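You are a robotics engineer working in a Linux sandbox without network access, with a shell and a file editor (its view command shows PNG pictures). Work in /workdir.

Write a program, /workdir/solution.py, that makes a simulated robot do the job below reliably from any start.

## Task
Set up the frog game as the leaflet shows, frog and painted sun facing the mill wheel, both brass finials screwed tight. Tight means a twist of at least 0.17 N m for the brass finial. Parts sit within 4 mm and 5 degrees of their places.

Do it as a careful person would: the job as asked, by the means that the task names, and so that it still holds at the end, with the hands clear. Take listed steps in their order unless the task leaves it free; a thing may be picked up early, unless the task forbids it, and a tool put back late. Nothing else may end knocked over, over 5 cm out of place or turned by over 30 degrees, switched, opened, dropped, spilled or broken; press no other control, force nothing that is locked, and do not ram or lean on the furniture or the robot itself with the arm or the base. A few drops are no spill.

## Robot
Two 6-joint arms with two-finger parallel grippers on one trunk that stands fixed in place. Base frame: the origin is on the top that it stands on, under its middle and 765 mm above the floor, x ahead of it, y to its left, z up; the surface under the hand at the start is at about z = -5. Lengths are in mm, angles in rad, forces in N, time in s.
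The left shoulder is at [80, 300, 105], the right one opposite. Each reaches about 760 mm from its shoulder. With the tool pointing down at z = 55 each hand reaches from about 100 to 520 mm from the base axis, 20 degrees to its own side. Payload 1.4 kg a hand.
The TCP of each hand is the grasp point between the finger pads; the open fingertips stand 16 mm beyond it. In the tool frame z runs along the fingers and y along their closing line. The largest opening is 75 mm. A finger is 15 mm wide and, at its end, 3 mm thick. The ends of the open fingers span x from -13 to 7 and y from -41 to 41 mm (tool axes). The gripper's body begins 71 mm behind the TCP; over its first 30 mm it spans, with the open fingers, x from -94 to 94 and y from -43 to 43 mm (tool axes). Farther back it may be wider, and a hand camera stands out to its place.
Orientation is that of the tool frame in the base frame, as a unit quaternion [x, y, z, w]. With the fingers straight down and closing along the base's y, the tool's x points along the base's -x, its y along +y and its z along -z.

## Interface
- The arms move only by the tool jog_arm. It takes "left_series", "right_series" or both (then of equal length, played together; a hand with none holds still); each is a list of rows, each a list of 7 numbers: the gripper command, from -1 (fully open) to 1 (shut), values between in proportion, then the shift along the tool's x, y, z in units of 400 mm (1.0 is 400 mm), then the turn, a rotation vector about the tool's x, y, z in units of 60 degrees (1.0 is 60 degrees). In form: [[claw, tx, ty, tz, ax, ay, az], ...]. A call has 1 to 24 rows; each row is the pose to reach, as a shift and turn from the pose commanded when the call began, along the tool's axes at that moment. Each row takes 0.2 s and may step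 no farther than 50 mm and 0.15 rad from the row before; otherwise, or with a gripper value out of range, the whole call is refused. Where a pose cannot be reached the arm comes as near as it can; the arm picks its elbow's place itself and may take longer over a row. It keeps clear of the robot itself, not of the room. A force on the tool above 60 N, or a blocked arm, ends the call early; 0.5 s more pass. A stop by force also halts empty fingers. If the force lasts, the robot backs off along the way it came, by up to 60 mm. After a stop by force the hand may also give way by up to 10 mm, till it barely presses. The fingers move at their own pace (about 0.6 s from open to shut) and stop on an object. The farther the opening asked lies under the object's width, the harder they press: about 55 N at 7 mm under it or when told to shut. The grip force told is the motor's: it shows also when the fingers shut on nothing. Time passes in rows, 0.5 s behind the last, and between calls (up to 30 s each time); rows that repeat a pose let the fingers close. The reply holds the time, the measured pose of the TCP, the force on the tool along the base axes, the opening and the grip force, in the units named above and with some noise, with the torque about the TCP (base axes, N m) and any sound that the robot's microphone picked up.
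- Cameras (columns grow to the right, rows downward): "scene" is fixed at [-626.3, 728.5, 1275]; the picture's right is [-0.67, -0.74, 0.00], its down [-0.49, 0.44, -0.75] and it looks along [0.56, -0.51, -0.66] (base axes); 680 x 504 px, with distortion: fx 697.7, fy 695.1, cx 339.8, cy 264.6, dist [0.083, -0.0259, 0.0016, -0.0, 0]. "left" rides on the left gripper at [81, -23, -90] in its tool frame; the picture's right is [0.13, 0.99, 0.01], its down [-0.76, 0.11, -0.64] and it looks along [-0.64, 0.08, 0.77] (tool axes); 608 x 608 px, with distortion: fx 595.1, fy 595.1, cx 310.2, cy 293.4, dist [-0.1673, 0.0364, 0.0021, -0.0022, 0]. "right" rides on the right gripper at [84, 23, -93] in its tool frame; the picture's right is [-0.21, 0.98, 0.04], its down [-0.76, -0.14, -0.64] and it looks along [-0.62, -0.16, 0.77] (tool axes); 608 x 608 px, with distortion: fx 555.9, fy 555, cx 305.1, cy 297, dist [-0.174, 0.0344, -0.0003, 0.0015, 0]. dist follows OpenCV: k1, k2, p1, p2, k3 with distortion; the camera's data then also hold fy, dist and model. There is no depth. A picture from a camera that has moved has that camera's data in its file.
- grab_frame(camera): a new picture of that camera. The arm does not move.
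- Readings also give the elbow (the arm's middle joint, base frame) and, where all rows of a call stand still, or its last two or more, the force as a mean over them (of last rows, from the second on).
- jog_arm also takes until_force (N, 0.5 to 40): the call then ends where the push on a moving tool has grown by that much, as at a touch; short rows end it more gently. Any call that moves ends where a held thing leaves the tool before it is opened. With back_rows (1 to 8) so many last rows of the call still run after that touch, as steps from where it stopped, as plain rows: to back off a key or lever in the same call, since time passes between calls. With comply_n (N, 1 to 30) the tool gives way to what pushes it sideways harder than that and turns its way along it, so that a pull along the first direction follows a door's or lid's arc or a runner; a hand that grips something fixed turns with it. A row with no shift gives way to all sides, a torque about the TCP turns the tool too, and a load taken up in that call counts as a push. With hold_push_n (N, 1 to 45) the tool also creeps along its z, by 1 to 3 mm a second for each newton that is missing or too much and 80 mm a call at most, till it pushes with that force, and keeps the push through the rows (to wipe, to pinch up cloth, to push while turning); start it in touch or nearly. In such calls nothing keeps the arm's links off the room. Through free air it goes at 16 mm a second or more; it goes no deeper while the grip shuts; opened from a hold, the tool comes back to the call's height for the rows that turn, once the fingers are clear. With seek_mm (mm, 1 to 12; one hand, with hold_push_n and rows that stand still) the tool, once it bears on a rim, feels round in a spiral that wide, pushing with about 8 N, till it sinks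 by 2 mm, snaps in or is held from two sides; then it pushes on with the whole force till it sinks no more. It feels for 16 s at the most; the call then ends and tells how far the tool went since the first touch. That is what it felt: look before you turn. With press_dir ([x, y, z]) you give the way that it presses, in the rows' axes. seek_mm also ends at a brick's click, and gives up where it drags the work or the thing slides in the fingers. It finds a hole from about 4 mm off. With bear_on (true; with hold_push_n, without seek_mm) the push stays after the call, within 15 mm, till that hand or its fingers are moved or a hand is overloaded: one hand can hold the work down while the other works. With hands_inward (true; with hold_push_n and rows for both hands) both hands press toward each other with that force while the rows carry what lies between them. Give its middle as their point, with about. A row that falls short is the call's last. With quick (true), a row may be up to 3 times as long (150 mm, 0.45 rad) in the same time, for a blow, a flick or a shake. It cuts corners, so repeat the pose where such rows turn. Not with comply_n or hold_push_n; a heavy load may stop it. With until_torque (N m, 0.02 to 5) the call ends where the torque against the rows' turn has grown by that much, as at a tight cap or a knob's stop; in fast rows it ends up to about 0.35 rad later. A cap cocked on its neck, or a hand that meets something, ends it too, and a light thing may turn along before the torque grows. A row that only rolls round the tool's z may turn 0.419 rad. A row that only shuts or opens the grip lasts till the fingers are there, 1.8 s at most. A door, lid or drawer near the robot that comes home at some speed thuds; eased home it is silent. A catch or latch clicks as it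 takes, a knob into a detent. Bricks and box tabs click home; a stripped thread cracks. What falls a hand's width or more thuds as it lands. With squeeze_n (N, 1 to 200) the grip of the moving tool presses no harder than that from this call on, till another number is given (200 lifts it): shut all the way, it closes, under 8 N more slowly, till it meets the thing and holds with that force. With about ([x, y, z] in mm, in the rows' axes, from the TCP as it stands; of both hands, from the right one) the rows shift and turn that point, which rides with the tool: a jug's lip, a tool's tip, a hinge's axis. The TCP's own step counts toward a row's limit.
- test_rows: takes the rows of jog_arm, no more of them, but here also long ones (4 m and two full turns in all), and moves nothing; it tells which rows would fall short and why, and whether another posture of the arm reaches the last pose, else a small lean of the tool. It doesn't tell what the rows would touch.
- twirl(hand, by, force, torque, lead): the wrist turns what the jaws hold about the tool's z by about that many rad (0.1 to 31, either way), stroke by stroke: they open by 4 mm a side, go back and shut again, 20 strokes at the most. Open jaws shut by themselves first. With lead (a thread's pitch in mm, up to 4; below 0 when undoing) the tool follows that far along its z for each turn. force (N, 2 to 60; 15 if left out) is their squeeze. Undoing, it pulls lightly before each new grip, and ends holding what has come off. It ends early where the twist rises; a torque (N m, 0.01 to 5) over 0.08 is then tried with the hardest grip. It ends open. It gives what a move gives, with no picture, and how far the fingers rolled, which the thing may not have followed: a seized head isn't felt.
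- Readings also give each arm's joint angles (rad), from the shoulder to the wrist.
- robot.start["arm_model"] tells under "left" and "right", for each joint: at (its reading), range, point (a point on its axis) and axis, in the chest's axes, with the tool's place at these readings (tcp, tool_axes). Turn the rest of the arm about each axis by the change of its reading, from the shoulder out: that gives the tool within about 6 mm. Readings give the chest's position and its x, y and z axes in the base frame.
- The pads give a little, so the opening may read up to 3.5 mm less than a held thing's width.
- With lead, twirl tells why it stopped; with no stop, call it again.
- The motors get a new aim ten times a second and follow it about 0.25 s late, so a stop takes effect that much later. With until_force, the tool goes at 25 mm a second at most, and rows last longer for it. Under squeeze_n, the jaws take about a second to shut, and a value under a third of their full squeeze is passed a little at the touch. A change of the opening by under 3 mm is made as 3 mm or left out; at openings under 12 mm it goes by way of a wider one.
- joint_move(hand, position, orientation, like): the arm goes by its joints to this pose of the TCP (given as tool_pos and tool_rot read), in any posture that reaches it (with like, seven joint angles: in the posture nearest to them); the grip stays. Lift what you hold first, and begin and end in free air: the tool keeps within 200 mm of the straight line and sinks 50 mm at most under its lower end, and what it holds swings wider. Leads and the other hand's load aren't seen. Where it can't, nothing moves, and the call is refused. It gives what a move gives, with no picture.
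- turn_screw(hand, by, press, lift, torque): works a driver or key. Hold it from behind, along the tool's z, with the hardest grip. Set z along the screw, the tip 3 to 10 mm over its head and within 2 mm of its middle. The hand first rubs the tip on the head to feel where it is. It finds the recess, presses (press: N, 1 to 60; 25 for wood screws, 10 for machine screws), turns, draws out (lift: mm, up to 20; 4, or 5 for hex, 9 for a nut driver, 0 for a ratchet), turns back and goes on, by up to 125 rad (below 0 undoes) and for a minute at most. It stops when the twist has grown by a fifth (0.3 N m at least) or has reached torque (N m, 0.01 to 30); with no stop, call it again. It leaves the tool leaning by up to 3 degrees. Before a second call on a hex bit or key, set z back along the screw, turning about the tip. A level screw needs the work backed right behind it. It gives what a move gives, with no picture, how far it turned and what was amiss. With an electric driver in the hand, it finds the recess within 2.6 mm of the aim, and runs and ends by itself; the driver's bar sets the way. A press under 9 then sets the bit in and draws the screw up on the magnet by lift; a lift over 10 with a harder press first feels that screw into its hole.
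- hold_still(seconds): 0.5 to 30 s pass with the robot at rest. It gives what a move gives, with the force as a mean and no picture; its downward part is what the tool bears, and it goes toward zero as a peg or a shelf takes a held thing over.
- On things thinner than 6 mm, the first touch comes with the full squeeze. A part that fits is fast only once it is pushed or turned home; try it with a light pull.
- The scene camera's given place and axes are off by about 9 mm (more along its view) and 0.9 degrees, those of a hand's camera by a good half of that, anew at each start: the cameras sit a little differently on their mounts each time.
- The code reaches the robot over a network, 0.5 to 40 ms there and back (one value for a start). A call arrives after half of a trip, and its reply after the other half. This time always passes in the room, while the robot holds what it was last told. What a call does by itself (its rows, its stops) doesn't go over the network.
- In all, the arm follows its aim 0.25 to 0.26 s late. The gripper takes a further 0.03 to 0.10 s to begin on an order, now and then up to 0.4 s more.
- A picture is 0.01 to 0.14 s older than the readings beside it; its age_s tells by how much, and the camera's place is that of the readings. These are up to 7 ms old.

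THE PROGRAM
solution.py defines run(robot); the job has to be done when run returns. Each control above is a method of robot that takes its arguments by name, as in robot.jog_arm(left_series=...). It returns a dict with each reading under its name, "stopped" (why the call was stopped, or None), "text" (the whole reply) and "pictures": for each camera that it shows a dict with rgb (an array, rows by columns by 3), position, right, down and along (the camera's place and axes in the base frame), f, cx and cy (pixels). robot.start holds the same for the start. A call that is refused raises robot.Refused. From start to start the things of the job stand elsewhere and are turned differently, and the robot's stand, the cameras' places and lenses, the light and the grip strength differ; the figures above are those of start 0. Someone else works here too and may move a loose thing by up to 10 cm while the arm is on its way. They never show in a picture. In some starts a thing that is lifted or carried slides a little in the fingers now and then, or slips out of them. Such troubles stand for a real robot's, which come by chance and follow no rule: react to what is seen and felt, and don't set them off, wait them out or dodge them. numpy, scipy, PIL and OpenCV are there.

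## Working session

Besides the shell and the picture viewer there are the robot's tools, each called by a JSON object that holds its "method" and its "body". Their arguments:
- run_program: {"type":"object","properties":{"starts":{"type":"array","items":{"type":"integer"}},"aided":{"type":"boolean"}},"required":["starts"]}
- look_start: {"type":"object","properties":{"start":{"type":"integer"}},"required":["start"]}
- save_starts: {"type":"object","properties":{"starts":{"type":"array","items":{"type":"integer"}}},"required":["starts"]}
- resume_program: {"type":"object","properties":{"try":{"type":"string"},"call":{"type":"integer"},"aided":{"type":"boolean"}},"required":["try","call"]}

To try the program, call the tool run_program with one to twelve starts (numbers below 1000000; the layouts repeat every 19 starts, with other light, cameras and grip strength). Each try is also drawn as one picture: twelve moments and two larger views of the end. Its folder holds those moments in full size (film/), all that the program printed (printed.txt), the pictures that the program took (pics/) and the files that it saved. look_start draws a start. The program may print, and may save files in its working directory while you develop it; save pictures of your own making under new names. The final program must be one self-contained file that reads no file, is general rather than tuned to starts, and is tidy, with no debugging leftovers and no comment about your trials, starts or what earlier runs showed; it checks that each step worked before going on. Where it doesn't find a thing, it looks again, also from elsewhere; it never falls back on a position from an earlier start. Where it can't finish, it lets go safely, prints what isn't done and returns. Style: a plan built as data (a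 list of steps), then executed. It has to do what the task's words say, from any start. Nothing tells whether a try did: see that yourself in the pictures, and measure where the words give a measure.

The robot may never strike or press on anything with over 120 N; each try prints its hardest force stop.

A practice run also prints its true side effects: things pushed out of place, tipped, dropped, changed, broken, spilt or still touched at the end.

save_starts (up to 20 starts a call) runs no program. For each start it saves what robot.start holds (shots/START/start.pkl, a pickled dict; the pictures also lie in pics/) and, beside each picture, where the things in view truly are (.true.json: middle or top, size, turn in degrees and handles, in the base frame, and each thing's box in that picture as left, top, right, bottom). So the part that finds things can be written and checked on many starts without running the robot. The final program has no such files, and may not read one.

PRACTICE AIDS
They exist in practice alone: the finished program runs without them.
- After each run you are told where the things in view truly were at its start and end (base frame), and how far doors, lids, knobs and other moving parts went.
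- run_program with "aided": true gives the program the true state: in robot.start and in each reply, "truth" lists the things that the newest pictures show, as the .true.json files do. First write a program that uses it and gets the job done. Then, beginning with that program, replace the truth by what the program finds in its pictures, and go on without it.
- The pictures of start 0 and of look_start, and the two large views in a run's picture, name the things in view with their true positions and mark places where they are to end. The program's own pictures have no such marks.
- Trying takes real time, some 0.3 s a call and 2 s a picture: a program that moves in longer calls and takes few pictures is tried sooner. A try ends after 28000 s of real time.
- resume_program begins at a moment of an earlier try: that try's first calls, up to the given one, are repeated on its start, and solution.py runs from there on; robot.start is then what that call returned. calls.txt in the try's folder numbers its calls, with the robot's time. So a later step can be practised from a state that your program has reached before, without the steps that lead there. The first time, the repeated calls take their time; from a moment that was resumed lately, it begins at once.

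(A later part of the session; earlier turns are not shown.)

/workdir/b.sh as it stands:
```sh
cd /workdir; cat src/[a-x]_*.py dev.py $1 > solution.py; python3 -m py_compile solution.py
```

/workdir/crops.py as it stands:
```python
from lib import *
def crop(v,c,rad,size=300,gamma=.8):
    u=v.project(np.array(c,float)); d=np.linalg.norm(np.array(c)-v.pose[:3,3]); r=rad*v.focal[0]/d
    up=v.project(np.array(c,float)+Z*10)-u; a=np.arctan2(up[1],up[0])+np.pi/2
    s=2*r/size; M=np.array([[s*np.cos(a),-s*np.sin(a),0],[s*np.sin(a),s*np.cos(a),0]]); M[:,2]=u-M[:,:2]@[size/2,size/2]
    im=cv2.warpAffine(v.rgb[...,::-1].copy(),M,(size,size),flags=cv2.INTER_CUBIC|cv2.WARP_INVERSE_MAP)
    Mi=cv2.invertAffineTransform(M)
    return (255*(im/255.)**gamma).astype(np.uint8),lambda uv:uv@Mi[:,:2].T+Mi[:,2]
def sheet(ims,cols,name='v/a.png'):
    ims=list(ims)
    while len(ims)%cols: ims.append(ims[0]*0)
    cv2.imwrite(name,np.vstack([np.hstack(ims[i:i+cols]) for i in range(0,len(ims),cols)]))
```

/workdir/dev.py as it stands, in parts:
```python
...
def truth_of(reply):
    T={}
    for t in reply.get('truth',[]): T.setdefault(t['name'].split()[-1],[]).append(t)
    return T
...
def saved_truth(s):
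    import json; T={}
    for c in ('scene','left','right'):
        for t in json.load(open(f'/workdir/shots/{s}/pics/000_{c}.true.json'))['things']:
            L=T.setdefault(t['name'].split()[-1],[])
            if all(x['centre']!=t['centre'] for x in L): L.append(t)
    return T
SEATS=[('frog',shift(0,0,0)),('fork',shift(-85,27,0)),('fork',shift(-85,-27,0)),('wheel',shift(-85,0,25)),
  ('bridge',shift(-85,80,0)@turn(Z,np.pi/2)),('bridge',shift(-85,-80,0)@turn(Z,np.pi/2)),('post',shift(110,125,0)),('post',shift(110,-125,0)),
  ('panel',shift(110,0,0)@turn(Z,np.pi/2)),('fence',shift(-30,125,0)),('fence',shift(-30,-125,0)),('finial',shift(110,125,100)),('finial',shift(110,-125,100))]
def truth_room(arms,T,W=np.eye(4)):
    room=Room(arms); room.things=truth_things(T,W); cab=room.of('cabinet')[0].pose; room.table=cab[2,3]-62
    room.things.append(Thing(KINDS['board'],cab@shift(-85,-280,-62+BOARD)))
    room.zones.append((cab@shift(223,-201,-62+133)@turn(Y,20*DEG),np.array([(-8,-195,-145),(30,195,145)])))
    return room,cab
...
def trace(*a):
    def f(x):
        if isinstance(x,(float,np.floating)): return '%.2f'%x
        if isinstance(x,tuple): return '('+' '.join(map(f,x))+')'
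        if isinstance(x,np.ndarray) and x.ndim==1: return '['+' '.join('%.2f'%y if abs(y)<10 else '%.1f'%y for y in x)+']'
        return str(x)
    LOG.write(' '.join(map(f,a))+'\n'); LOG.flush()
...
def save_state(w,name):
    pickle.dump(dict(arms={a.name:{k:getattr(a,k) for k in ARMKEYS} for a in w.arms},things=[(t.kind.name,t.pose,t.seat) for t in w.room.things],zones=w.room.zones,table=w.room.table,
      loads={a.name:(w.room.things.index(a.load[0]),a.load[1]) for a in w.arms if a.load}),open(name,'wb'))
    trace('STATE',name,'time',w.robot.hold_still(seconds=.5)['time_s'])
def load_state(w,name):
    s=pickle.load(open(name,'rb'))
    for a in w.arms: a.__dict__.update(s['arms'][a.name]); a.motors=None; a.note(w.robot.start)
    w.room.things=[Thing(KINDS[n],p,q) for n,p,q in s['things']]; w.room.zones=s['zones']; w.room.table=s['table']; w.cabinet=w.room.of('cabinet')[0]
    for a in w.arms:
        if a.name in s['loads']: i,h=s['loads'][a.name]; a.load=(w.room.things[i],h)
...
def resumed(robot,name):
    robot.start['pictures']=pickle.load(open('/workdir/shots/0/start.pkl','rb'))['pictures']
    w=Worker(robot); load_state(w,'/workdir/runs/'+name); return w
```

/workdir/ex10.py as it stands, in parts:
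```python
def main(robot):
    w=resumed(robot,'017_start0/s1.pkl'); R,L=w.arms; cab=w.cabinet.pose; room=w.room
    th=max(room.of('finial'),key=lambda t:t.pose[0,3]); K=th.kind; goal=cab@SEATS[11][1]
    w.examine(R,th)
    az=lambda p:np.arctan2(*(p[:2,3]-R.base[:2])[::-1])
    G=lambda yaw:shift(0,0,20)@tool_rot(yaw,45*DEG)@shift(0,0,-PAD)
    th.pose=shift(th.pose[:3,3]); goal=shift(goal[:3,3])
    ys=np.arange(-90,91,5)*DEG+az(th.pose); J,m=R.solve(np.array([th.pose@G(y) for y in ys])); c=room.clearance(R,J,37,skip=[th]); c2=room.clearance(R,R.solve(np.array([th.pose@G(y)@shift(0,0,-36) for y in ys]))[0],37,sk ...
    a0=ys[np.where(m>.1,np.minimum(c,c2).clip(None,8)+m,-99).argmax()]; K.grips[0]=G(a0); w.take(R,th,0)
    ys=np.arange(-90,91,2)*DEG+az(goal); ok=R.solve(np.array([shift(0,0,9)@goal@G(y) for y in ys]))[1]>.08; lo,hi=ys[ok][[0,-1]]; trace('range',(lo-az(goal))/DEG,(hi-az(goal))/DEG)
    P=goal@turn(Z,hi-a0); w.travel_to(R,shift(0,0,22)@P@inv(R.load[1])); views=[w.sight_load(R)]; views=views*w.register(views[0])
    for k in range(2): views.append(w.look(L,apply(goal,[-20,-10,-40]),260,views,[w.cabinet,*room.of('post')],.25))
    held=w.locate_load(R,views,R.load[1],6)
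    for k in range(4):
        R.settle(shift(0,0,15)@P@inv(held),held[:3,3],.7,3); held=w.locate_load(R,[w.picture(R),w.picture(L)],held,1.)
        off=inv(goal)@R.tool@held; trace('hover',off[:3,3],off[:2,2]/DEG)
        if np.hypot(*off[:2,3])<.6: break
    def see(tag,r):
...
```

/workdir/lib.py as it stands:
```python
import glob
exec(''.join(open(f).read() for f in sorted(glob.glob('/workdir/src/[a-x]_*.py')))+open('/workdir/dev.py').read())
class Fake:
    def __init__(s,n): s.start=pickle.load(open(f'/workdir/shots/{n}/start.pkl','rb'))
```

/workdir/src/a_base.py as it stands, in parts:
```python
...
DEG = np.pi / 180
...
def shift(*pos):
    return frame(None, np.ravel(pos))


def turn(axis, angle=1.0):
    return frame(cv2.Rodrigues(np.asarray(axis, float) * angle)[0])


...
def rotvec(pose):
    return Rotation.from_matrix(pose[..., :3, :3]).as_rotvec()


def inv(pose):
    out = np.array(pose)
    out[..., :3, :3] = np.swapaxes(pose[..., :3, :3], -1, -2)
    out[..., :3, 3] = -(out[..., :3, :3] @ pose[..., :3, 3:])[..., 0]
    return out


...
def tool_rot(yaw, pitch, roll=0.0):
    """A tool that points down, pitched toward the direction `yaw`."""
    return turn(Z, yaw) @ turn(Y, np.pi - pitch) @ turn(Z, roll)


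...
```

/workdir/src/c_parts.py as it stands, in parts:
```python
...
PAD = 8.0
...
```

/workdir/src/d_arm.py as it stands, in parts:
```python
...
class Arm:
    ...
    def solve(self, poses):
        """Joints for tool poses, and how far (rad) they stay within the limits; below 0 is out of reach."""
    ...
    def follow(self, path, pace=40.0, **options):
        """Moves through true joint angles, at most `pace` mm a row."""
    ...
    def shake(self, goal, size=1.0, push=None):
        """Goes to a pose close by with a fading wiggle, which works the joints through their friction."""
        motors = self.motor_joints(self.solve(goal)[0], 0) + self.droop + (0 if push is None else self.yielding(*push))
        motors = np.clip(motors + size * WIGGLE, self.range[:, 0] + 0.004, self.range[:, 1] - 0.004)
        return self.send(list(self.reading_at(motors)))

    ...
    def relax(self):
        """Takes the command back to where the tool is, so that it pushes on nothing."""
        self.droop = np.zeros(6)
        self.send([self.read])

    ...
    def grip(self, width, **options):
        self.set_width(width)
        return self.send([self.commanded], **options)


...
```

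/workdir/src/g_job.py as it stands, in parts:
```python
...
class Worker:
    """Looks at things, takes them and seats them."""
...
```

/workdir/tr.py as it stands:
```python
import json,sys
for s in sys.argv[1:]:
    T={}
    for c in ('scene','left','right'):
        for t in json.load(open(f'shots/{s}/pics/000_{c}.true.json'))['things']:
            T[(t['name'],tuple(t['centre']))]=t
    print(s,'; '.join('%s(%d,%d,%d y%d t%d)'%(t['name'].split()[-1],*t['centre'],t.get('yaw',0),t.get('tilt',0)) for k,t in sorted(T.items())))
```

{"method": "resume_program", "body": {"try": "017_start0", "call": 290, "aided": true}}

```text
start 0: the program ran to its end; ended at 468 s after 14 calls; force stops 0; side effects: sp finial0 is still touched; picture: runs/025_start0/film.png
truly, at the start (base frame, mm): frog game cabinet middle [431.0, -191.0, 26.0], turned -88.0 degrees; grooved post middle [227.0, -6.0, 73.0], turned 91.0 degrees; side fence middle [289.0, 118.0, 59.0], turned -86.0 degrees; mill fork middle [364.0, -384.0, 30.0], turned -88.0 degrees; arched bridge middle [198.0, -594.0, 10.0], turned -136.0 degrees; grooved post middle [367.0, 3.0, 73.0], turned 94.0 degrees; side fence middle [293.0, 58.0, 59.0], turned -86.0 degrees; mill fork middle [358.0, -420.0, 29.0], turned 8.0 degrees; arched bridge middle [337.0, -570.0, 12.0], turned 53.0 degrees; sun panel middle [295.0, 172.0, 70.0], turned -171.0 degrees; mill wheel middle [502.0, -530.0, 20.0], turned -81.0 degrees; brass frog middle [258.0, -418.0, 38.0], turned 92.0 degrees; brass finial middle [513.0, -435.0, 20.0], turned 106.0 degrees; brass finial middle [231.0, -364.0, 20.0], turned 125.0 degrees; unsealed sauce bottle middle [527.0, 358.0, 102.0], turned 55.0 degrees; frog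 board middle [357.0, -474.0, 11.0], turned -88.0 degrees
truly, at the end (base frame, mm): frog game cabinet middle [431.0, -191.0, 26.0], turned -88.0 degrees; grooved post middle [536.0, -62.0, 97.0], turned 3.0 degrees; side fence middle [289.0, 118.0, 59.0], turned -86.0 degrees; mill fork middle [364.0, -384.0, 30.0], turned -88.0 degrees; arched bridge middle [198.0, -594.0, 10.0], turned -136.0 degrees; grooved post middle [546.0, -311.0, 97.0], turned 92.0 degrees; side fence middle [293.0, 58.0, 59.0], turned -86.0 degrees; mill fork middle [358.0, -420.0, 29.0], turned 8.0 degrees; arched bridge middle [337.0, -570.0, 12.0], turned 53.0 degrees; sun panel middle [295.0, 172.0, 70.0], turned -171.0 degrees; mill wheel middle [502.0, -530.0, 20.0], turned -81.0 degrees; brass frog middle [258.0, -418.0, 38.0], turned 92.0 degrees; brass finial middle [511.0, -434.0, 32.0], turned 106.0 degrees; brass finial middle [231.0, -364.0, 20.0], turned 125.0 degrees; frog board middle [357.0, -474.0, 11.0], turned -88.0 degrees; frog game leaflet middle [664.0, -382.0, 128.0], turned -88.0 degrees
truly, parts that move: capper bell slides from 0 (shut) to 20 (open) mm: -0 at the start, -0 to -0 on the way, -0 at the end
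Traceback (most recent call last):
  File "solution.py", line 1581, in run
    try: main(robot)
         ~~~~^^^^^^^
  File "solution.py", line 1597, in main
    P=goal@turn(Z,hi-a0); w.travel_to(R,shift(0,0,22)@P@inv(R.load[1])); views=[w.sight_load(R)]; views=views*w.register(views[0])
                          ~~~~~~~~~~~^^^^^^^^^^^^^^^^^^^^^^^^^^^^^^^^^^
  File "solution.py", line 1248, in travel_to
    raise Trouble(f"a place is out of the {arm.name} arm's reach")
<run_path>.Trouble: a place is out of the right arm's reach
```

```bash
cd /workdir; cat runs/025_start0/log.txt | grep -v 'register\|settle' | cut -c1-220 | head -70
```

```text
examine finial 0.59 427.91 (5.19 0.02) [0.09 3.02 -0.36 0.40 -2.43 -1.12]
[-20.4 -30.8 -41.6 -42.2 -42.2 -42.2 -42.2 -42.2 -42.2 -42.2 -40.3 -35.6 -29.9 -23.4 -16.1 -8.03 0.72 0.26 -6.82 -11.8 -10.0 -8.97 -12.3 -10.8 -4.17 -3.91 0.57 1.49 -7.91 -13.0 -13.0 -8.28 -1.12 -4.24 -6.71 -1.92 6.84] [
take finial 25 0.55 150.26 [0.36 -0.61 -0.78]
  shut 24.60 [0.57 -0.18 0.03] [0.04 0.06 0.22]
  lifted 24.60 [0.00 0.00 0.00 0.00 0.00 0.00] [-0.40 -0.10 -2.60] [-0.01 -0.02 0.03]
range -46.00 46.00
Traceback (most recent call last):
  File "solution.py", line 1581, in run
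    try: main(robot)
         ~~~~^^^^^^^
  File "solution.py", line 1597, in main
  File "solution.py", line 1248, in travel_to
    raise Trouble(f"a place is out of the {arm.name} arm's reach")
<run_path>.Trouble: a place is out of the right arm's reach
```

```bash
cd /workdir; cat > t12.py <<'E'
from lib import *
for s in range(19):
    w=Worker(Fake(s)); R,L=w.arms; room,cab=truth_room(w.arms,saved_truth(s)); out=[]
    for arm,k in((R,11),(L,11),(R,12)):
        goal=shift((cab@SEATS[k][1])[:3,3]); az=np.arctan2(*(goal[:2,3]-arm.base[:2])[::-1]); row=[]
        for p in (0,10,20,30,40,50,60):
            ys=np.arange(-130,131,2)*DEG+az
            ok=arm.solve(np.array([shift(0,0,9)@goal@shift(0,0,21)@tool_rot(y,p*DEG)@shift(0,0,-PAD) for y in ys]))[1]>.06
            row.append(ok.sum()*2)
        out.append('%s d=%3d '%(arm.name[0],np.linalg.norm(goal[:2,3]-arm.base[:2]))+' '.join('%3d'%r for r in row))
    print('%2d'%s,' | '.join(out))
print(R.range/DEG,R.base)
E
python3 t12.py
```

```text
 0 r d=532   0   0   0   0  70 106 122 | l d=598   0   0   0   0   0  46  90 | r d=485   0   0   0  74 114 126 134
 1 r d=529   0   0   0   0  66 106 122 | l d=670   0   0   0   0   0   0   0 | r d=478   0   0   0  78 114 126 134
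 2 r d=557   0   0   0   0  22  86 110 | l d=634   0   0   0   0   0   0  58 | r d=533   0   0   0   0  66 106 122
 3 r d=468   0   0   0  90 118 130 138 | l d=698   0   0   0   0   0   0   0 | r d=468   0   0   0  90 118 130 138
 4 r d=451   0   0   0  98 122 134 138 | l d=679   0   0   0   0   0   0   0 | r d=439   0   0   0 106 126 134 138
 5 r d=539   0   0   0   0  58  98 118 | l d=628   0   0   0   0   0   0  62 | r d=487   0   0   0  66 110 126 134
 6 r d=501   0   0   0  30 102 122 134 | l d=657   0   0   0   0   0   0  22 | r d=493   0   0   0  54 106 126 134
 7 r d=550   0   0   0   0  42  94 114 | l d=605   0   0   0   0   0  30  82 | r d=509   0   0   0   0  94 118 130
 8 r d=529   0   0   0   0  74 106 122 | l d=645   0   0   0   0   0   0  46 | r d=504   0   0   0  18  98 122 130
 9 r d=506   0   0   0  26  98 122 134 | l d=702   0   0   0   0   0   0   0 | r d=505   0   0   0  34 102 122 134
10 r d=491   0   0   0  54 106 126 134 | l d=634   0   0   0   0   0   0  58 | r d=452   0   0   0  98 122 134 138
11 r d=515   0   0   0   0  94 118 130 | l d=618   0   0   0   0   0   0  74 | r d=476   0   0   0  90 118 130 138
12 r d=511   0   0   0   0  94 118 130 | l d=642   0   0   0   0   0   0  50 | r d=504   0   0   0  22  98 122 134
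13 r d=508   0   0   0   6  98 122 130 | l d=646   0   0   0   0   0   0  46 | r d=500   0   0   0  46 106 126 134
14 r d=433   0   0  38 110 126 138 138 | l d=701   0   0   0   0   0   0   0 | r d=427   0   0  50 110 130 138 138
15 r d=509   0   0   0   0  98 122 130 | l d=673   0   0   0   0   0   0   0 | r d=519   0   0   0   0  86 114 130
16 r d=550   0   0   0   0  46  94 114 | l d=593   0   0   0   0   0  58  94 | r d=503   0   0   0  42 102 122 134
17 r d=501   0   0   0  38 102 122 134 | l d=672   0   0   0   0   0   0   0 | r d=484   0   0   0  74 114 126 134
18 r d=526   0   0   0   0  74 106 122 | l d=646   0   0   0   0   0   0  42 | r d=519   0   0   0   0  82 110 126
[[-148.  173.]
 [ -88.  118.]
 [   2.  175.]
 [ -88.   88.]
 [ -88.   88.]
 [-118.  118.]] [  60.  -300.   104.9]
```

```bash
cd /workdir; python3 - <<'E'
s=open('ex10.py').read()
s=s.replace("shift(0,0,9)@goal@G(y) for y in ys]))[1]>.08","shift(0,0,22)@goal@G(y) for y in ys]))[1]>.06")
open('ex10.py','w').write(s)
E
sh b.sh ex10.py; python3 - <<'E'
import sys; sys.path.insert(0,'/workdir')
from lib import *
w=Worker(Fake(0)); R,L=w.arms; load_state(w,'runs/017_start0/s1.pkl'); cab=w.cabinet.pose
goal=shift((cab@SEATS[11][1])[:3,3]); az=np.arctan2(*(goal[:2,3]-R.base[:2])[::-1])
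for h in (9,22):
  for y in (0,20,40,46):
    J,m=R.solve(shift(0,0,h)@goal@shift(0,0,20)@tool_rot(az+y*DEG,45*DEG)@shift(0,0,-PAD)); print(h,y,J/DEG,m)
E
```

```text
9 0 [26.55 26.63 65.16 43.21 -0.   -0.  ] 0.6970395991240268
9 20 [ 22.48  29.33  60.56  47.71 -16.76 -17.53] 0.616830887349938
9 40 [ 19.2   39.12  43.15  63.61 -31.34 -37.51] 0.3129399723335368
9 46 [ 18.45  45.42  31.33  72.86 -34.94 -44.33] 0.10665308713024951
22 0 [26.55 27.52 60.8  46.68 -0.   -0.  ] 0.6210199865345867
22 20 [ 22.48  30.42  55.81  51.37 -16.76 -17.53] 0.533946467981067
22 40 [ 19.2   41.8   35.23  68.85 -31.34 -37.51] 0.17475126894007936
22 46 [ 18.45  52.84  13.76  83.01 -34.94 -44.33] -0.2131443504180306
```

{"method": "resume_program", "body": {"try": "017_start0", "call": 290, "aided": true}}

```text
start 0: the program ran to its end; ended at 645 s after 163 calls; force stops 0; side effects: none; picture: runs/026_start0/film.png
truly, at the start (base frame, mm): frog game cabinet middle [431.0, -191.0, 26.0], turned -88.0 degrees; grooved post middle [227.0, -6.0, 73.0], turned 91.0 degrees; side fence middle [289.0, 118.0, 59.0], turned -86.0 degrees; mill fork middle [364.0, -384.0, 30.0], turned -88.0 degrees; arched bridge middle [198.0, -594.0, 10.0], turned -136.0 degrees; grooved post middle [367.0, 3.0, 73.0], turned 94.0 degrees; side fence middle [293.0, 58.0, 59.0], turned -86.0 degrees; mill fork middle [358.0, -420.0, 29.0], turned 8.0 degrees; arched bridge middle [337.0, -570.0, 12.0], turned 53.0 degrees; sun panel middle [295.0, 172.0, 70.0], turned -171.0 degrees; mill wheel middle [502.0, -530.0, 20.0], turned -81.0 degrees; brass frog middle [258.0, -418.0, 38.0], turned 92.0 degrees; brass finial middle [513.0, -435.0, 20.0], turned 106.0 degrees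; brass finial middle [231.0, -364.0, 20.0], turned 125.0 degrees; unsealed sauce bottle middle [527.0, 358.0, 102.0], turned 55.0 degrees; frog board middle [357.0, -474.0, 11.0], turned -88.0 degrees
truly, at the end (base frame, mm): frog game cabinet middle [431.0, -191.0, 26.0], turned -88.0 degrees; grooved post middle [535.0, -62.0, 97.0], turned 2.0 degrees; side fence middle [289.0, 118.0, 59.0], turned -86.0 degrees; mill fork middle [364.0, -384.0, 30.0], turned -88.0 degrees; arched bridge middle [198.0, -594.0, 10.0], turned -136.0 degrees; grooved post middle [546.0, -311.0, 97.0], turned 92.0 degrees; side fence middle [293.0, 58.0, 59.0], turned -86.0 degrees; mill fork middle [358.0, -420.0, 29.0], turned 8.0 degrees; arched bridge middle [337.0, -570.0, 12.0], turned 53.0 degrees; sun panel middle [295.0, 172.0, 70.0], turned -171.0 degrees; mill wheel middle [502.0, -530.0, 20.0], turned -81.0 degrees; brass frog middle [258.0, -418.0, 38.0], turned 92.0 degrees; brass finial middle [535.0, -62.0, 175.0], turned -105.0 degrees; brass finial middle [231.0, -364.0, 20.0], turned 125.0 degrees; fence board middle [291.0, 88.0, 14.0], turned -86.0 degrees; bread roll middle [644.0, 115.0, 26.0]
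truly, parts that move: capper bell slides from 0 (shut) to 20 (open) mm: -0 at the start, -0 to -0 on the way, -0 at the end
```

```bash
cd /workdir; cat runs/026_start0/log.txt | grep -v 'register\|settle' | cut -c1-180 | tail -n +3| head -70
```

```text
take finial 25 0.56 158.58 [0.48 0.01 -0.43]
  shut 24.60 [0.27 0.38 -0.52] [-0.26 0.04 0.07]
  lifted 24.60 [0.00 0.00 0.00 0.00 0.00 0.00] [-0.20 -0.40 -2.40] [-0.01 -0.02 0.05]
range -42.00 42.00
  load finial 0.58 132.89 [-1.32 0.08 0.97] [0.32 -1.03 -0.30]
  locate 2 0.67 242.46 [-0.38 0.93 -0.62] [-2.60 0.18 -0.12] [0.04 -0.02 0.05 0.02] [-0.97 0.24 0.07] [-0.49 0.81 0.33]
  locate 1 0.63 132.16 [-0.76 0.19 -1.43] [-0.07 0.03 -0.00] [-0.15 0.04]
hover [-0.45 0.17 14.4] [0.12 0.31]
12 [-0.76 -0.27 12.2]
10 [1.14 0.18 6.72]
7 [0.46 0.45 6.72]
4 [0.29 0.22 6.12]
on 0.66 [0.44 0.14 6.94] [0.23 0.24] pad [0.41 -4.11 28.2] lag [0.55 -0.70 0.17] w 24.60 55.30 [-0.12 0.02 -0.03] [] None
STATE s5.pkl time 496.80
turned 0.75 [-1.14 -0.59 6.55] [-1.12 0.28] pad [-3.21 -2.67 27.9] lag [0.67 -0.41 -0.22] w 25.20 9.40 [0.16 -0.09 0.28] [] None
 back 0.67 [0.16 -0.05 6.25] [-0.33 0.76] pad [0.63 -0.81 34.3] lag [-0.18 0.06 -0.14] w 34.20 0.20 [0.11 0.02 0.01] [] None
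turned 0.70 [-1.09 -0.67 6.05] [-1.14 0.54] pad [-1.72 -2.75 30.5] lag [0.60 0.12 -0.13] w 25.50 6.30 [0.18 0.03 0.34] [] None
 back 0.69 [0.10 -0.01 6.00] [-0.26 0.72] pad [0.72 -2.34 33.0] lag [-0.16 0.26 0.22] w 34.50 0.20 [0.01 -0.07 -0.04] [] None
turned 0.73 [-1.04 -0.60 5.71] [-1.23 0.76] pad [-2.13 -2.24 30.4] lag [0.71 0.22 -0.34] w 25.50 5.30 [0.08 -0.17 0.26] [] None
 back 0.67 [0.06 0.01 5.76] [-0.17 0.89] pad [0.93 -2.95 32.2] lag [0.09 0.11 -0.18] w 33.60 0.00 [0.03 0.00 -0.02] [] None
turned 0.71 [-0.98 -0.55 5.92] [-0.91 -0.01] pad [-1.79 -3.25 30.7] lag [0.62 0.22 -0.13] w 25.20 8.70 [0.10 0.01 0.25] [] None
 back 0.68 [0.03 -0.04 5.56] [-0.16 0.76] pad [0.51 -2.22 32.9] lag [-0.00 -0.01 -0.07] w 34.20 0.10 [-0.01 0.11 -0.01] [] None
turned 0.76 [-1.49 -0.90 5.12] [-1.66 0.91] pad [-2.61 -1.91 28.7] lag [0.60 0.07 -0.15] w 25.50 7.60 [0.11 -0.12 0.25] [] None
 back 0.70 [0.12 -0.03 5.25] [0.07 0.85] pad [1.34 -2.62 33.2] lag [-0.27 0.12 -0.02] w 34.50 0.10 [0.01 -0.02 -0.07] [] None
turned 0.73 [-0.91 -0.56 5.56] [-1.13 -0.12] pad [-1.26 -3.38 32.2] lag [0.76 0.45 -0.07] w 25.50 7.30 [0.00 -0.30 0.25] [] None
 back 0.69 [0.02 -0.05 5.15] [-0.52 0.73] pad [0.88 -2.18 28.2] lag [0.06 -0.28 0.10] w 34.50 0.10 [-0.02 0.12 0.00] [] None
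turned 0.73 [-0.44 -0.30 5.04] [-0.72 0.17] pad [-1.46 -2.62 30.8] lag [0.56 0.12 -0.03] w 25.50 5.60 [0.06 -0.19 0.26] [] None
 back 0.68 [0.06 0.06 4.93] [-0.01 0.76] pad [0.54 -3.32 32.0] lag [-0.28 0.17 0.27] w 34.50 0.10 [-0.04 -0.01 -0.04] [] None
turned 0.75 [-1.06 -0.66 4.82] [-1.21 0.20] pad [-1.87 -2.85 30.3] lag [0.74 -0.02 0.07] w 25.20 7.20 [0.00 -0.02 0.14] [] None
 back 0.69 [0.05 -0.11 4.63] [-0.29 0.63] pad [1.42 -2.46 32.5] lag [-0.32 0.27 -0.14] w 34.20 0.00 [0.01 -0.04 -0.05] [] None
turned 0.71 [-1.14 -0.60 4.67] [-1.27 0.12] pad [-2.13 -2.68 31.3] lag [0.83 0.18 -0.04] w 25.50 6.00 [-0.03 -0.11 0.16] [] None
 back 0.69 [0.02 0.04 4.52] [-0.15 0.68] pad [1.23 -2.20 32.0] lag [-0.15 0.32 0.08] w 34.50 0.00 [-0.03 -0.06 -0.01] [] None
turned 0.73 [-0.59 -0.32 4.39] [-0.94 0.26] pad [-0.78 -2.89 31.0] lag [0.57 0.22 -0.03] w 25.50 5.90 [0.04 -0.10 0.14] [] None
 back 0.71 [0.13 0.06 4.12] [0.10 0.72] pad [1.35 -2.58 32.2] lag [0.07 0.10 0.26] w 34.50 0.00 [0.01 -0.04 -0.11] [] None
turned 0.73 [-0.75 -0.36 3.90] [-1.03 0.53] pad [-1.31 -2.11 29.7] lag [0.86 0.08 -0.14] w 25.20 6.40 [0.03 -0.12 0.12] [] None
 back 0.68 [0.16 -0.02 3.89] [-0.17 0.88] pad [1.26 -3.21 32.0] lag [0.04 0.20 -0.16] w 34.20 0.00 [-0.01 0.05 -0.03] [] None
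turned 0.72 [-0.89 -0.41 3.92] [-0.92 0.17] pad [-2.05 -2.57 29.1] lag [0.62 0.22 -0.13] w 25.50 6.90 [-0.01 -0.03 0.05] [] None
 back 0.68 [0.13 0.01 3.67] [-0.13 0.74] pad [0.72 -3.02 30.9] lag [0.02 0.37 0.30] w 34.50 0.00 [0.01 -0.08 -0.05] [] None
turned 0.73 [-0.70 -0.41 3.59] [-0.92 0.14] pad [-1.18 -2.75 29.8] lag [0.68 0.20 0.02] w 25.50 6.20 [0.07 -0.21 0.29] [] None
 back 0.71 [0.15 -0.02 3.45] [-0.36 0.77] pad [1.96 -1.99 29.7] lag [0.08 -0.02 0.11] w 33.60 0.00 [0.02 0.12 0.03] [] None
turned 0.72 [-1.10 -0.62 3.36] [-1.04 0.31] pad [-1.21 -2.66 29.1] lag [0.84 0.22 0.23] w 25.20 8.60 [0.03 -0.31 0.24] [] None
 back 0.67 [-0.02 0.00 3.28] [-0.04 0.71] pad [1.63 -2.65 31.3] lag [0.11 0.12 0.17] w 34.20 0.00 [-0.01 0.04 0.03] [] None
turned 0.74 [-1.37 -0.82 2.88] [-1.53 0.40] pad [-1.81 -2.59 29.3] lag [0.55 0.37 0.09] w 25.20 6.70 [-0.04 -0.04 0.12] [] None
 back 0.71 [0.09 -0.06 2.94] [-0.02 0.85] pad [1.13 -2.97 30.4] lag [-0.12 -0.03 -0.17] w 34.20 0.10 [0.10 0.02 -0.03] [] None
turned 0.73 [-0.82 -0.55 2.84] [-0.72 0.30] pad [-2.69 -2.75 28.3] lag [0.65 0.36 0.14] w 25.50 5.80 [-0.05 0.05 0.00] [] None
 back 0.70 [0.03 -0.02 2.78] [0.04 0.74] pad [0.73 -2.95 30.3] lag [0.16 0.15 0.30] w 34.50 0.20 [-0.02 -0.01 -0.02] [] None
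STATE s6.pkl time 644.50
```

```bash
cd /workdir; tail -2 runs/026_start0/calls.txt; grep -n "496.8" runs/026_start0/calls.txt; cat > ex11.py <<'E'
def main(robot):
    w=resumed(robot,'026_start0/s6.pkl'); R,L=w.arms; cab=w.cabinet.pose; room=w.room; th=R.load[0]; K=th.kind
    held,P,lo,hi,R.droop=pickle.load(open('/workdir/runs/026_start0/s5b.pkl','rb')); goal=shift(P[:3,3])
    def yaw():
        T=truth_of(robot.grab_frame(camera='left')); t=max(T['finial'],key=lambda t:t['centre'][2]); return t['yaw'],t['centre'][2],[p['yaw'] for p in T['post']],T['cabinet'][0]['yaw']
    def see(tag,r):
        trace(tag,yaw(),'lag',rotvec(R.commanded@inv(R.read))/DEG,'strain',R.strain/DEG,'w',R.width,r['right_gripper_force'],R.torque,R.force,[l for l in r['text'].split('\n') if 'sound' in l or 'hear' in l],r['stopped'])
    T=lambda h,a:shift(0,0,h)@P@turn(Z,a)@inv(held); A=np.linspace(0,lo-hi,40); h=2.8
    for stroke in range(14):
        R.grip(0,squeeze_n=8)
        r=R.follow(R.solve([T(h-3,a) for a in A])[0],30.); see('turned',r)
        R.grip(34); r=R.follow(R.solve([T(h-2,a) for a in A[::-1]])[0],44.); h=max(h-.235,0)
    R.follow(R.solve([T(-2,a) for a in A[:10]])[0],44.); R.shake(T(-2,A[9]))
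    save_state(w,'s7.pkl')
    r=R.grip(0,squeeze_n=200); see('firm',r)
    for k in range(1,22):
        r=R.follow(R.solve([T(-2,A[9]-k*2*DEG)])[0],5.); see('tight %d'%(2*k),r)
    R.relax(); R.grip(34); see('end',r)
E
sh b.sh ex11.py
```

```text
452 643.5 s grab_frame
453 644.5 s hold_still
324:324 496.8 s hold_still
```

{"method": "resume_program", "body": {"try": "026_start0", "call": 453, "aided": true}}

```text
start 0: the program ran to its end; ended at 822 s after 120 calls; force stops 0; side effects: none; picture: runs/027_start0/film.png
truly, at the start (base frame, mm): frog game cabinet middle [431.0, -191.0, 26.0], turned -88.0 degrees; grooved post middle [227.0, -6.0, 73.0], turned 91.0 degrees; side fence middle [289.0, 118.0, 59.0], turned -86.0 degrees; mill fork middle [364.0, -384.0, 30.0], turned -88.0 degrees; arched bridge middle [198.0, -594.0, 10.0], turned -136.0 degrees; grooved post middle [367.0, 3.0, 73.0], turned 94.0 degrees; side fence middle [293.0, 58.0, 59.0], turned -86.0 degrees; mill fork middle [358.0, -420.0, 29.0], turned 8.0 degrees; arched bridge middle [337.0, -570.0, 12.0], turned 53.0 degrees; sun panel middle [295.0, 172.0, 70.0], turned -171.0 degrees; mill wheel middle [502.0, -530.0, 20.0], turned -81.0 degrees; brass frog middle [258.0, -418.0, 38.0], turned 92.0 degrees; brass finial middle [513.0, -435.0, 20.0], turned 106.0 degrees; brass finial middle [231.0, -364.0, 20.0], turned 125.0 degrees; unsealed sauce bottle middle [527.0, 358.0, 102.0], turned 55.0 degrees; frog board middle [357.0, -474.0, 11.0], turned -88.0 degrees
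truly, at the end (base frame, mm): frog game cabinet middle [431.0, -191.0, 26.0], turned -88.0 degrees; grooved post middle [535.0, -61.0, 97.0], turned 2.0 degrees; side fence middle [289.0, 118.0, 59.0], turned -86.0 degrees; mill fork middle [364.0, -384.0, 30.0], turned -88.0 degrees; arched bridge middle [198.0, -594.0, 10.0], turned -136.0 degrees; grooved post middle [546.0, -311.0, 97.0], turned 92.0 degrees; side fence middle [293.0, 58.0, 59.0], turned -86.0 degrees; mill fork middle [358.0, -420.0, 29.0], turned 8.0 degrees; arched bridge middle [337.0, -570.0, 12.0], turned 53.0 degrees; sun panel middle [295.0, 172.0, 70.0], turned -171.0 degrees; mill wheel middle [502.0, -530.0, 20.0], turned -81.0 degrees; brass frog middle [258.0, -418.0, 38.0], turned 92.0 degrees; brass finial middle [535.0, -61.0, 173.0], turned 147.0 degrees; brass finial middle [231.0, -364.0, 20.0], turned 125.0 degrees; fence board middle [291.0, 88.0, 14.0], turned -86.0 degrees; bread roll middle [644.0, 115.0, 26.0]
truly, parts that move: capper bell slides from 0 (shut) to 20 (open) mm: -0 at the start, -0 to -0 on the way, -0 at the end
```

```bash
cd /workdir; cat runs/027_start0/log.txt | grep -v 'register\|settle' | cut -c1-220 | head -70
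```

```text
turned (172.00 175.00 [1.0, 92.0] -88.00) lag [0.70 0.35 0.03] strain [0.25 0.55 -0.33 0.28 -0.58 0.68] w 25.50 6.80 [0.00 0.00 0.14] [-8.00 -9.00 -0.80] [] None
turned (88.00 175.00 [2.0, 92.0] -88.00) lag [0.51 0.12 0.07] strain [0.34 0.60 -0.49 0.21 -0.32 0.52] w 25.20 6.70 [-0.03 0.00 0.05] [-2.40 -2.60 -0.10] [] None
turned (4.00 175.00 [1.0, 92.0] -88.00) lag [0.68 0.20 0.02] strain [0.24 0.70 -0.56 0.21 -0.49 0.61] w 25.50 6.80 [-0.07 0.00 0.02] [-1.90 -3.30 0.00] [] None
turned (-79.00 175.00 [2.0, 92.0] -88.00) lag [0.77 -0.17 -0.05] strain [0.22 0.21 -0.03 -0.23 -0.35 0.56] w 25.50 5.70 [-0.02 0.00 0.11] [5.10 2.50 3.60] [] None
turned (-163.00 174.00 [1.0, 92.0] -88.00) lag [0.59 -0.05 0.10] strain [0.25 0.16 0.27 -0.37 -0.37 0.38] w 25.20 8.40 [0.02 -0.05 0.06] [-4.60 -5.40 -1.00] [] None
turned (113.00 174.00 [2.0, 92.0] -88.00) lag [0.70 -0.02 0.17] strain [0.14 0.37 -0.40 0.00 -0.56 0.28] w 25.50 6.10 [-0.05 -0.06 0.04] [-0.80 -1.60 -1.00] [] None
turned (29.00 174.00 [2.0, 92.0] -88.00) lag [1.00 -0.11 0.04] strain [0.14 0.11 0.11 -0.34 -0.64 0.55] w 25.80 7.40 [0.03 -0.05 0.03] [-0.30 -2.10 0.20] [] None
turned (-54.00 174.00 [1.0, 92.0] -88.00) lag [0.80 -0.04 0.22] strain [0.14 0.25 -0.21 -0.14 -0.64 0.29] w 25.20 8.20 [-0.05 -0.04 0.08] [-8.70 -8.80 0.30] [] None
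turned (-138.00 173.00 [1.0, 92.0] -88.00) lag [0.72 0.08 0.17] strain [0.13 0.13 0.34 -0.39 -0.62 0.34] w 25.20 5.30 [-0.12 0.19 0.11] [9.30 5.30 6.70] [] None
turned (151.00 173.00 [0.0, 92.0] -88.00) lag [0.71 0.21 -0.34] strain [0.14 0.54 -0.28 0.23 -0.37 0.88] w 25.20 5.50 [0.03 -0.03 0.12] [-2.00 -4.20 -0.40] [] None
turned (144.00 173.00 [0.0, 92.0] -88.00) lag [0.76 0.21 -0.44] strain [0.10 0.93 -1.09 0.67 -0.36 0.97] w 25.50 7.00 [-0.06 0.02 0.12] [-2.70 -3.60 0.40] [] None
turned (144.00 173.00 [0.0, 92.0] -88.00) lag [0.59 0.50 -0.52] strain [0.25 1.04 -1.17 1.10 -0.25 1.21] w 25.50 7.90 [-0.12 0.02 0.16] [-2.20 -2.60 0.00] [] None
turned (144.00 173.00 [0.0, 92.0] -88.00) lag [0.89 -0.33 -0.38] strain [0.11 0.19 0.07 -0.38 -0.23 0.77] w 25.50 6.50 [-0.01 -0.04 0.22] [-8.90 -7.40 0.30] [] None
turned (145.00 173.00 [0.0, 92.0] -88.00) lag [0.38 0.00 -0.24] strain [0.19 0.81 -0.97 0.48 -0.08 0.55] w 25.80 4.90 [0.00 -0.03 0.21] [0.90 -0.30 1.00] [] None
STATE s7.pkl time 776.50
firm (145.00 173.00 [1.0, 92.0] -88.00) lag [0.06 -0.31 0.05] strain [-0.09 -0.04 -0.19 -0.01 -0.15 -0.00] w 24.60 54.80 [0.02 0.01 0.03] [-2.10 -0.50 -0.10] [] None
tight 2 (144.00 174.00 [0.0, 92.0] -88.00) lag [0.10 -0.09 -0.92] strain [0.11 -0.08 -0.13 -0.09 0.61 0.71] w 24.60 55.30 [-0.10 0.01 0.11] [6.80 1.60 3.90] [] None
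tight 4 (144.00 173.00 [0.0, 92.0] -88.00) lag [0.46 0.35 -1.73] strain [0.06 -0.08 -0.06 -0.14 0.81 1.63] w 24.60 55.00 [-0.05 0.02 0.29] [4.20 0.50 0.50] [] None
tight 6 (143.00 173.00 [-1.0, 92.0] -88.00) lag [0.60 0.46 -2.10] strain [0.09 -0.20 0.17 -0.26 0.98 2.03] w 24.60 54.30 [-0.02 -0.04 0.40] [1.70 0.30 1.20] [] None
tight 8 (143.00 173.00 [-1.0, 92.0] -88.00) lag [0.77 0.69 -2.29] strain [-0.01 -0.18 -0.00 0.04 0.91 2.25] w 24.60 55.10 [-0.02 0.01 0.45] [2.80 0.00 2.00] [] None
tight 10 (143.00 173.00 [-2.0, 92.0] -88.00) lag [1.02 0.84 -3.26] strain [0.09 -0.33 0.25 -0.18 1.49 3.20] w 24.60 54.70 [-0.04 0.01 0.70] [2.70 -0.70 -0.10] [] None
tight 12 (143.00 173.00 [-2.0, 92.0] -88.00) lag [0.83 0.93 -3.15] strain [0.12 -0.15 -0.09 0.26 1.55 3.00] w 24.40 54.80 [-0.05 0.04 0.70] [4.00 0.00 1.10] [] None
tight 14 (142.00 173.00 [-2.0, 92.0] -88.00) lag [0.99 0.97 -3.52] strain [0.16 -0.29 0.17 0.14 1.75 3.38] w 24.60 55.00 [0.00 0.01 0.78] [3.20 -0.80 0.70] [] None
tight 16 (142.00 173.00 [-2.0, 92.0] -88.00) lag [1.20 0.91 -3.62] strain [0.12 -0.46 0.50 -0.08 1.69 3.53] w 24.60 55.00 [0.05 -0.06 0.79] [3.10 0.00 0.50] [] None
tight 18 (143.00 173.00 [-1.0, 92.0] -88.00) lag [1.07 0.84 -3.25] strain [0.15 -0.42 0.35 0.16 1.56 3.17] w 24.60 55.30 [-0.10 -0.08 0.63] [1.90 0.10 -0.30] [] None
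tight 20 (142.00 173.00 [-2.0, 92.0] -88.00) lag [1.33 0.99 -4.22] strain [0.26 -0.34 0.23 0.23 2.18 4.11] w 24.90 54.70 [0.06 -0.01 0.91] [1.00 -1.70 -0.40] [] None
tight 22 (142.00 173.00 [-2.0, 92.0] -88.00) lag [1.44 1.12 -5.18] strain [0.39 -0.18 -0.07 0.49 2.88 4.94] w 24.90 55.10 [-0.05 0.31 1.25] [7.20 0.00 2.80] [] None
tight 24 (142.00 173.00 [-2.0, 92.0] -88.00) lag [1.68 0.85 -5.31] strain [0.40 -0.83 0.79 -0.19 2.92 5.11] w 24.90 55.60 [0.02 0.19 1.23] [5.20 -1.10 3.50] [] None
tight 26 (142.00 173.00 [-2.0, 92.0] -88.00) lag [1.70 0.85 -4.52] strain [0.26 -0.22 0.05 0.35 2.22 4.50] w 24.90 55.40 [0.08 0.06 1.16] [3.40 -2.60 0.20] [] None
tight 28 (143.00 173.00 [-1.0, 92.0] -88.00) lag [1.41 0.53 -2.62] strain [0.08 -0.19 0.14 0.06 0.93 2.81] w 24.90 55.40 [-0.05 -0.05 0.62] [-0.50 -2.00 1.00] [] None
tight 30 (143.00 173.00 [-1.0, 92.0] -88.00) lag [1.49 0.71 -2.93] strain [0.05 0.02 -0.22 0.44 1.03 3.11] w 24.90 55.30 [-0.02 0.03 0.78] [8.10 2.20 2.80] [] None
tight 32 (143.00 173.00 [-2.0, 92.0] -88.00) lag [1.51 0.55 -3.32] strain [0.21 -0.02 -0.23 0.39 1.48 3.47] w 24.60 54.80 [-0.12 0.09 0.78] [2.40 -0.80 0.00] [] None
tight 34 (143.00 173.00 [-2.0, 92.0] -88.00) lag [1.44 0.46 -3.23] strain [0.28 -0.33 0.06 0.37 1.51 3.39] w 24.40 55.30 [-0.07 0.03 0.76] [3.70 -0.50 0.00] [] None
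tight 36 (142.00 173.00 [-2.0, 92.0] -88.00) lag [1.84 0.45 -3.67] strain [0.18 -0.48 0.40 0.16 1.52 3.91] w 24.60 54.60 [-0.02 0.07 1.01] [4.80 -1.20 -0.40] [] None
tight 38 (142.00 173.00 [-2.0, 92.0] -88.00) lag [1.89 0.34 -4.45] strain [0.37 -0.49 0.41 0.25 2.22 4.59] w 24.60 54.60 [0.10 -0.06 1.06] [1.40 -3.00 -0.50] [] None
tight 40 (142.00 173.00 [-2.0, 92.0] -88.00) lag [1.89 0.41 -4.57] strain [0.42 -0.31 0.10 0.61 2.29 4.78] w 24.90 54.90 [0.13 0.03 1.18] [4.50 -0.60 0.20] [] None
tight 42 (142.00 173.00 [-2.0, 92.0] -88.00) lag [1.87 0.21 -4.09] strain [0.41 -0.49 0.42 0.36 1.97 4.40] w 24.90 54.70 [0.07 -0.06 1.05] [1.10 -2.50 -0.50] [] None
end (147.00 173.00 [2.0, 92.0] -88.00) lag [-0.21 -0.26 -0.61] strain [0.16 -0.44 0.33 -0.11 0.88 0.11] w 33.90 54.70 [0.00 0.00 0.09] [1.80 -0.20 0.20] [] None
```

```bash
cd /workdir; python3 tr.py 0 19 38 | cut -c1-600; cat mfit.py | head -60; cat t8.py
```

```text
0 bridge(198,-594,10 y-136 t90); bridge(337,-570,12 y53 t90); finial(231,-364,20 y125 t0); finial(513,-435,20 y106 t0); frog(258,-418,38 y92 t0); board(357,-474,11 y-88 t0); cabinet(431,-191,26 y-88 t0); post(227,-6,73 y91 t0); post(367,3,73 y94 t0); fork(358,-420,29 y8 t0); fork(364,-384,30 y-88 t0); wheel(502,-530,20 y-81 t11); fence(289,118,59 y-86 t0); fence(293,58,59 y-86 t0); panel(295,172,70 y-171 t2); bottle(527,358,102 y55 t0)
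19 bridge(197,-594,10 y-135 t92); bridge(337,-570,12 y53 t90); finial(231,-364,20 y125 t0); finial(513,-435,20 y106 t0); frog(258,-418,38 y92 t0); board(357,-474,11 y-88 t0); cabinet(431,-191,26 y-88 t0); post(227,-6,73 y90 t0); post(367,3,73 y94 t0); fork(358,-420,29 y8 t0); fork(364,-384,30 y-88 t0); wheel(502,-530,20 y-81 t11); fence(289,118,59 y-86 t0); fence(293,58,59 y-86 t0); panel(295,172,70 y-171 t2); bottle(527,358,102 y55 t0)
38 bridge(202,-594,9 y-137 t84); bridge(337,-570,12 y53 t90); finial(231,-364,20 y125 t0); finial(513,-435,20 y106 t0); frog(258,-418,38 y92 t0); board(357,-474,11 y-88 t0); cabinet(431,-191,26 y-88 t0); post(228,-6,73 y91 t0); post(367,3,73 y94 t0); fork(358,-420,29 y8 t0); fork(364,-384,30 y-88 t0); wheel(505,-529,20 y-81 t0); fence(289,118,59 y-86 t0); fence(293,58,59 y-86 t0); panel(295,172,70 y-171 t2); bottle(527,358,102 y55 t0)
from crops import *
def draw(v,solid,pose,rad,size=300,slip=(0,0),screens=(),c=None,col=(0,255,0)):
    im,f=crop(v,apply(pose,solid.middle) if c is None else c,rad,size)
    idx,uv,n,w=shown_edges(v,solid,pose,[*screens,*v.screens])
    for p in f(uv+slip): cv2.circle(im,tuple((p*8).astype(int)),4,col,-1,cv2.LINE_AA,3)
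    return im
def bundle(build,p0,sig,groups,reaches=(10,8,6,4,3,3,2,2,2),wobble=.6,step=1.5,verbose=True):
    """groups: list of dict(views,pose,doubt,screens). fits shape params + poses + slips"""
    names=list(p0); p=np.array([p0[k] for k in names],float); pz=p.copy(); sg=np.array([sig.get(k,sig['*']) for k in names]); P=len(p)
    B=lambda p:build(type('P',(),dict(zip(names,p))))
    for g in groups: g['free']=np.zeros(6); g['slips']=np.zeros((len(g['views']),2)); g['p0']=g['pose']
    N=P+sum(6+2*len(g['views']) for g in groups)
    for reach in reaches:
        S=Solid(B(p),step); dC=np.stack([(np.vstack(B(p+e*sg*1e-3))-S.corners)/1e-3 for e in np.eye(P)],-1)
        rows=[]; o=P; now=[(p-pz)/sg]
        offsets=np.arange(-np.ceil(reach/.7)-1,np.ceil(reach/.7)+1.1)*.7
        for g in groups:
            placed=g['pose']=g['p0']@twist(g['doubt']@g['free']); now+=[g['free'],g['slips'].ravel()]; g['px']=[]
            for k,v in enumerate(g['views']):
                sc=wobble*v.focal[0]/np.linalg.norm(v.pose[:3,3]-placed[:3,3]); g['px'].append(sc*g['slips'][k])
                idx,uv,n,w=shown_edges(v,S,placed,[*g.get('screens',()),*v.screens])
                if len(idx)<4: continue
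                st=edge_profiles(v,uv+sc*g['slips'][k],n,offsets)
                f,h,_=peak(st,offsets,np.exp(-.9*(offsets/reach)**2)/np.sqrt(st+.02))
                seen=inv(v.pose)@placed
                gr=pose_jacobian(v,apply(seen,S.points[idx]),n)[:,:3]@seen[:3,:3]
                J=np.zeros((len(idx),N)); e=S.edges[idx]; u=e[:,2,None,None]
                J[:,:P]=np.einsum('ni,nip->np',gr,(1-u)*dC[e[:,0].astype(int)]+u*dC[e[:,1].astype(int)])
                J[:,o:o+6]=np.c_[gr,np.cross(S.points[idx],gr)]@g['doubt']; J[:,o+6+2*k:o+8+2*k]=sc*n
                rows.append((J,f,w,np.clip((h-v.grain)/(2*v.grain),0,1)))
            o+=6+2*len(g['views'])
        J,f,w,t=(np.concatenate(r) for r in zip(*rows)); now=np.concatenate(now); d=np.zeros(N)
        for _ in range(4):
            pull=w*t/(1+(3*(J@d-f)/reach)**2)/reach
            info=(J.T*pull)@J+np.eye(N); d=np.linalg.solve(info,(J.T*pull)@f-now)
        p=p+d[:P]*sg; o=P
        for g in groups:
            g['free']=g['free']+d[o:o+6]; n=2*len(g['views']); g['slips']=g['slips']+d[o+6:o+6+n].reshape(-1,2); o+=6+n
    sd=np.sqrt(np.diag(np.linalg.inv(info)))[:P]*sg
    if verbose: print('score %.2f'%((w*t*np.exp(-.5*((J@d-f)/.9)**2)).sum()/w.sum()),', '.join('%s=%.2f(%.2f)'%a for a in zip(names,p,sd)))
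    return dict(zip(names,p.round(2).tolist())),Solid(B(p),step)
def show(S,groups,rad,size=300): return [draw(v,S,g['pose'],rad,size,px,g.get('screens',())) for g in groups for v,px in zip(g['views'],g['px'])]
def D(*a): return np.diag(np.array(a,float)*[1,1,1,DEG,DEG,DEG])
def fingers(w):
    f=np.array([(x,w/2+y*t,z) for x,z,t in((7,15,3),(-13,15,3),(-55,-35,16),(-94,-52,30),(7,-52,30),(7,-25,12)) for y in(0,1)],float)
    return mirrored(f,Y)+[block((-94,7),(-68,68),(-85,-56))]
from lib import *
import sys
for s in map(int,sys.argv[1:]):
    F=Fake(s); R,L=Arm(F,'right'),Arm(F,'left'); room,cab=truth_room([R,L],saved_truth(s)); out=[]; t0=time.time()
    for name,seat in SEATS:
        c=[t for t in room.of(name) if t.seat is None]
        if not c: continue
        th=c[0]; K=th.kind; goals=np.array([cab@seat@t for t in K.twins]); txt=name[:3]+':'
        try:
            for hop in range(4):
                g,P,done=room.next_grip(R,th,goals,K.depth+8)
                a=np.arccos(-(th.pose@K.grips[g])[2,2])/DEG; b=np.arccos(-(P@K.grips[g])[2,2])/DEG
                txt+='%d[%.0f/%.0f]'%(K.widths[g],a,b); th.pose=P
                if done: break
        except Trouble as e: txt+='XX'+('pick' if 'where' in str(e) else 'goal')
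        th.pose=goals[0]; th.seat=seat; out.append(txt)
    print(s,' '.join(out),'%.0fs'%(time.time()-t0))
```

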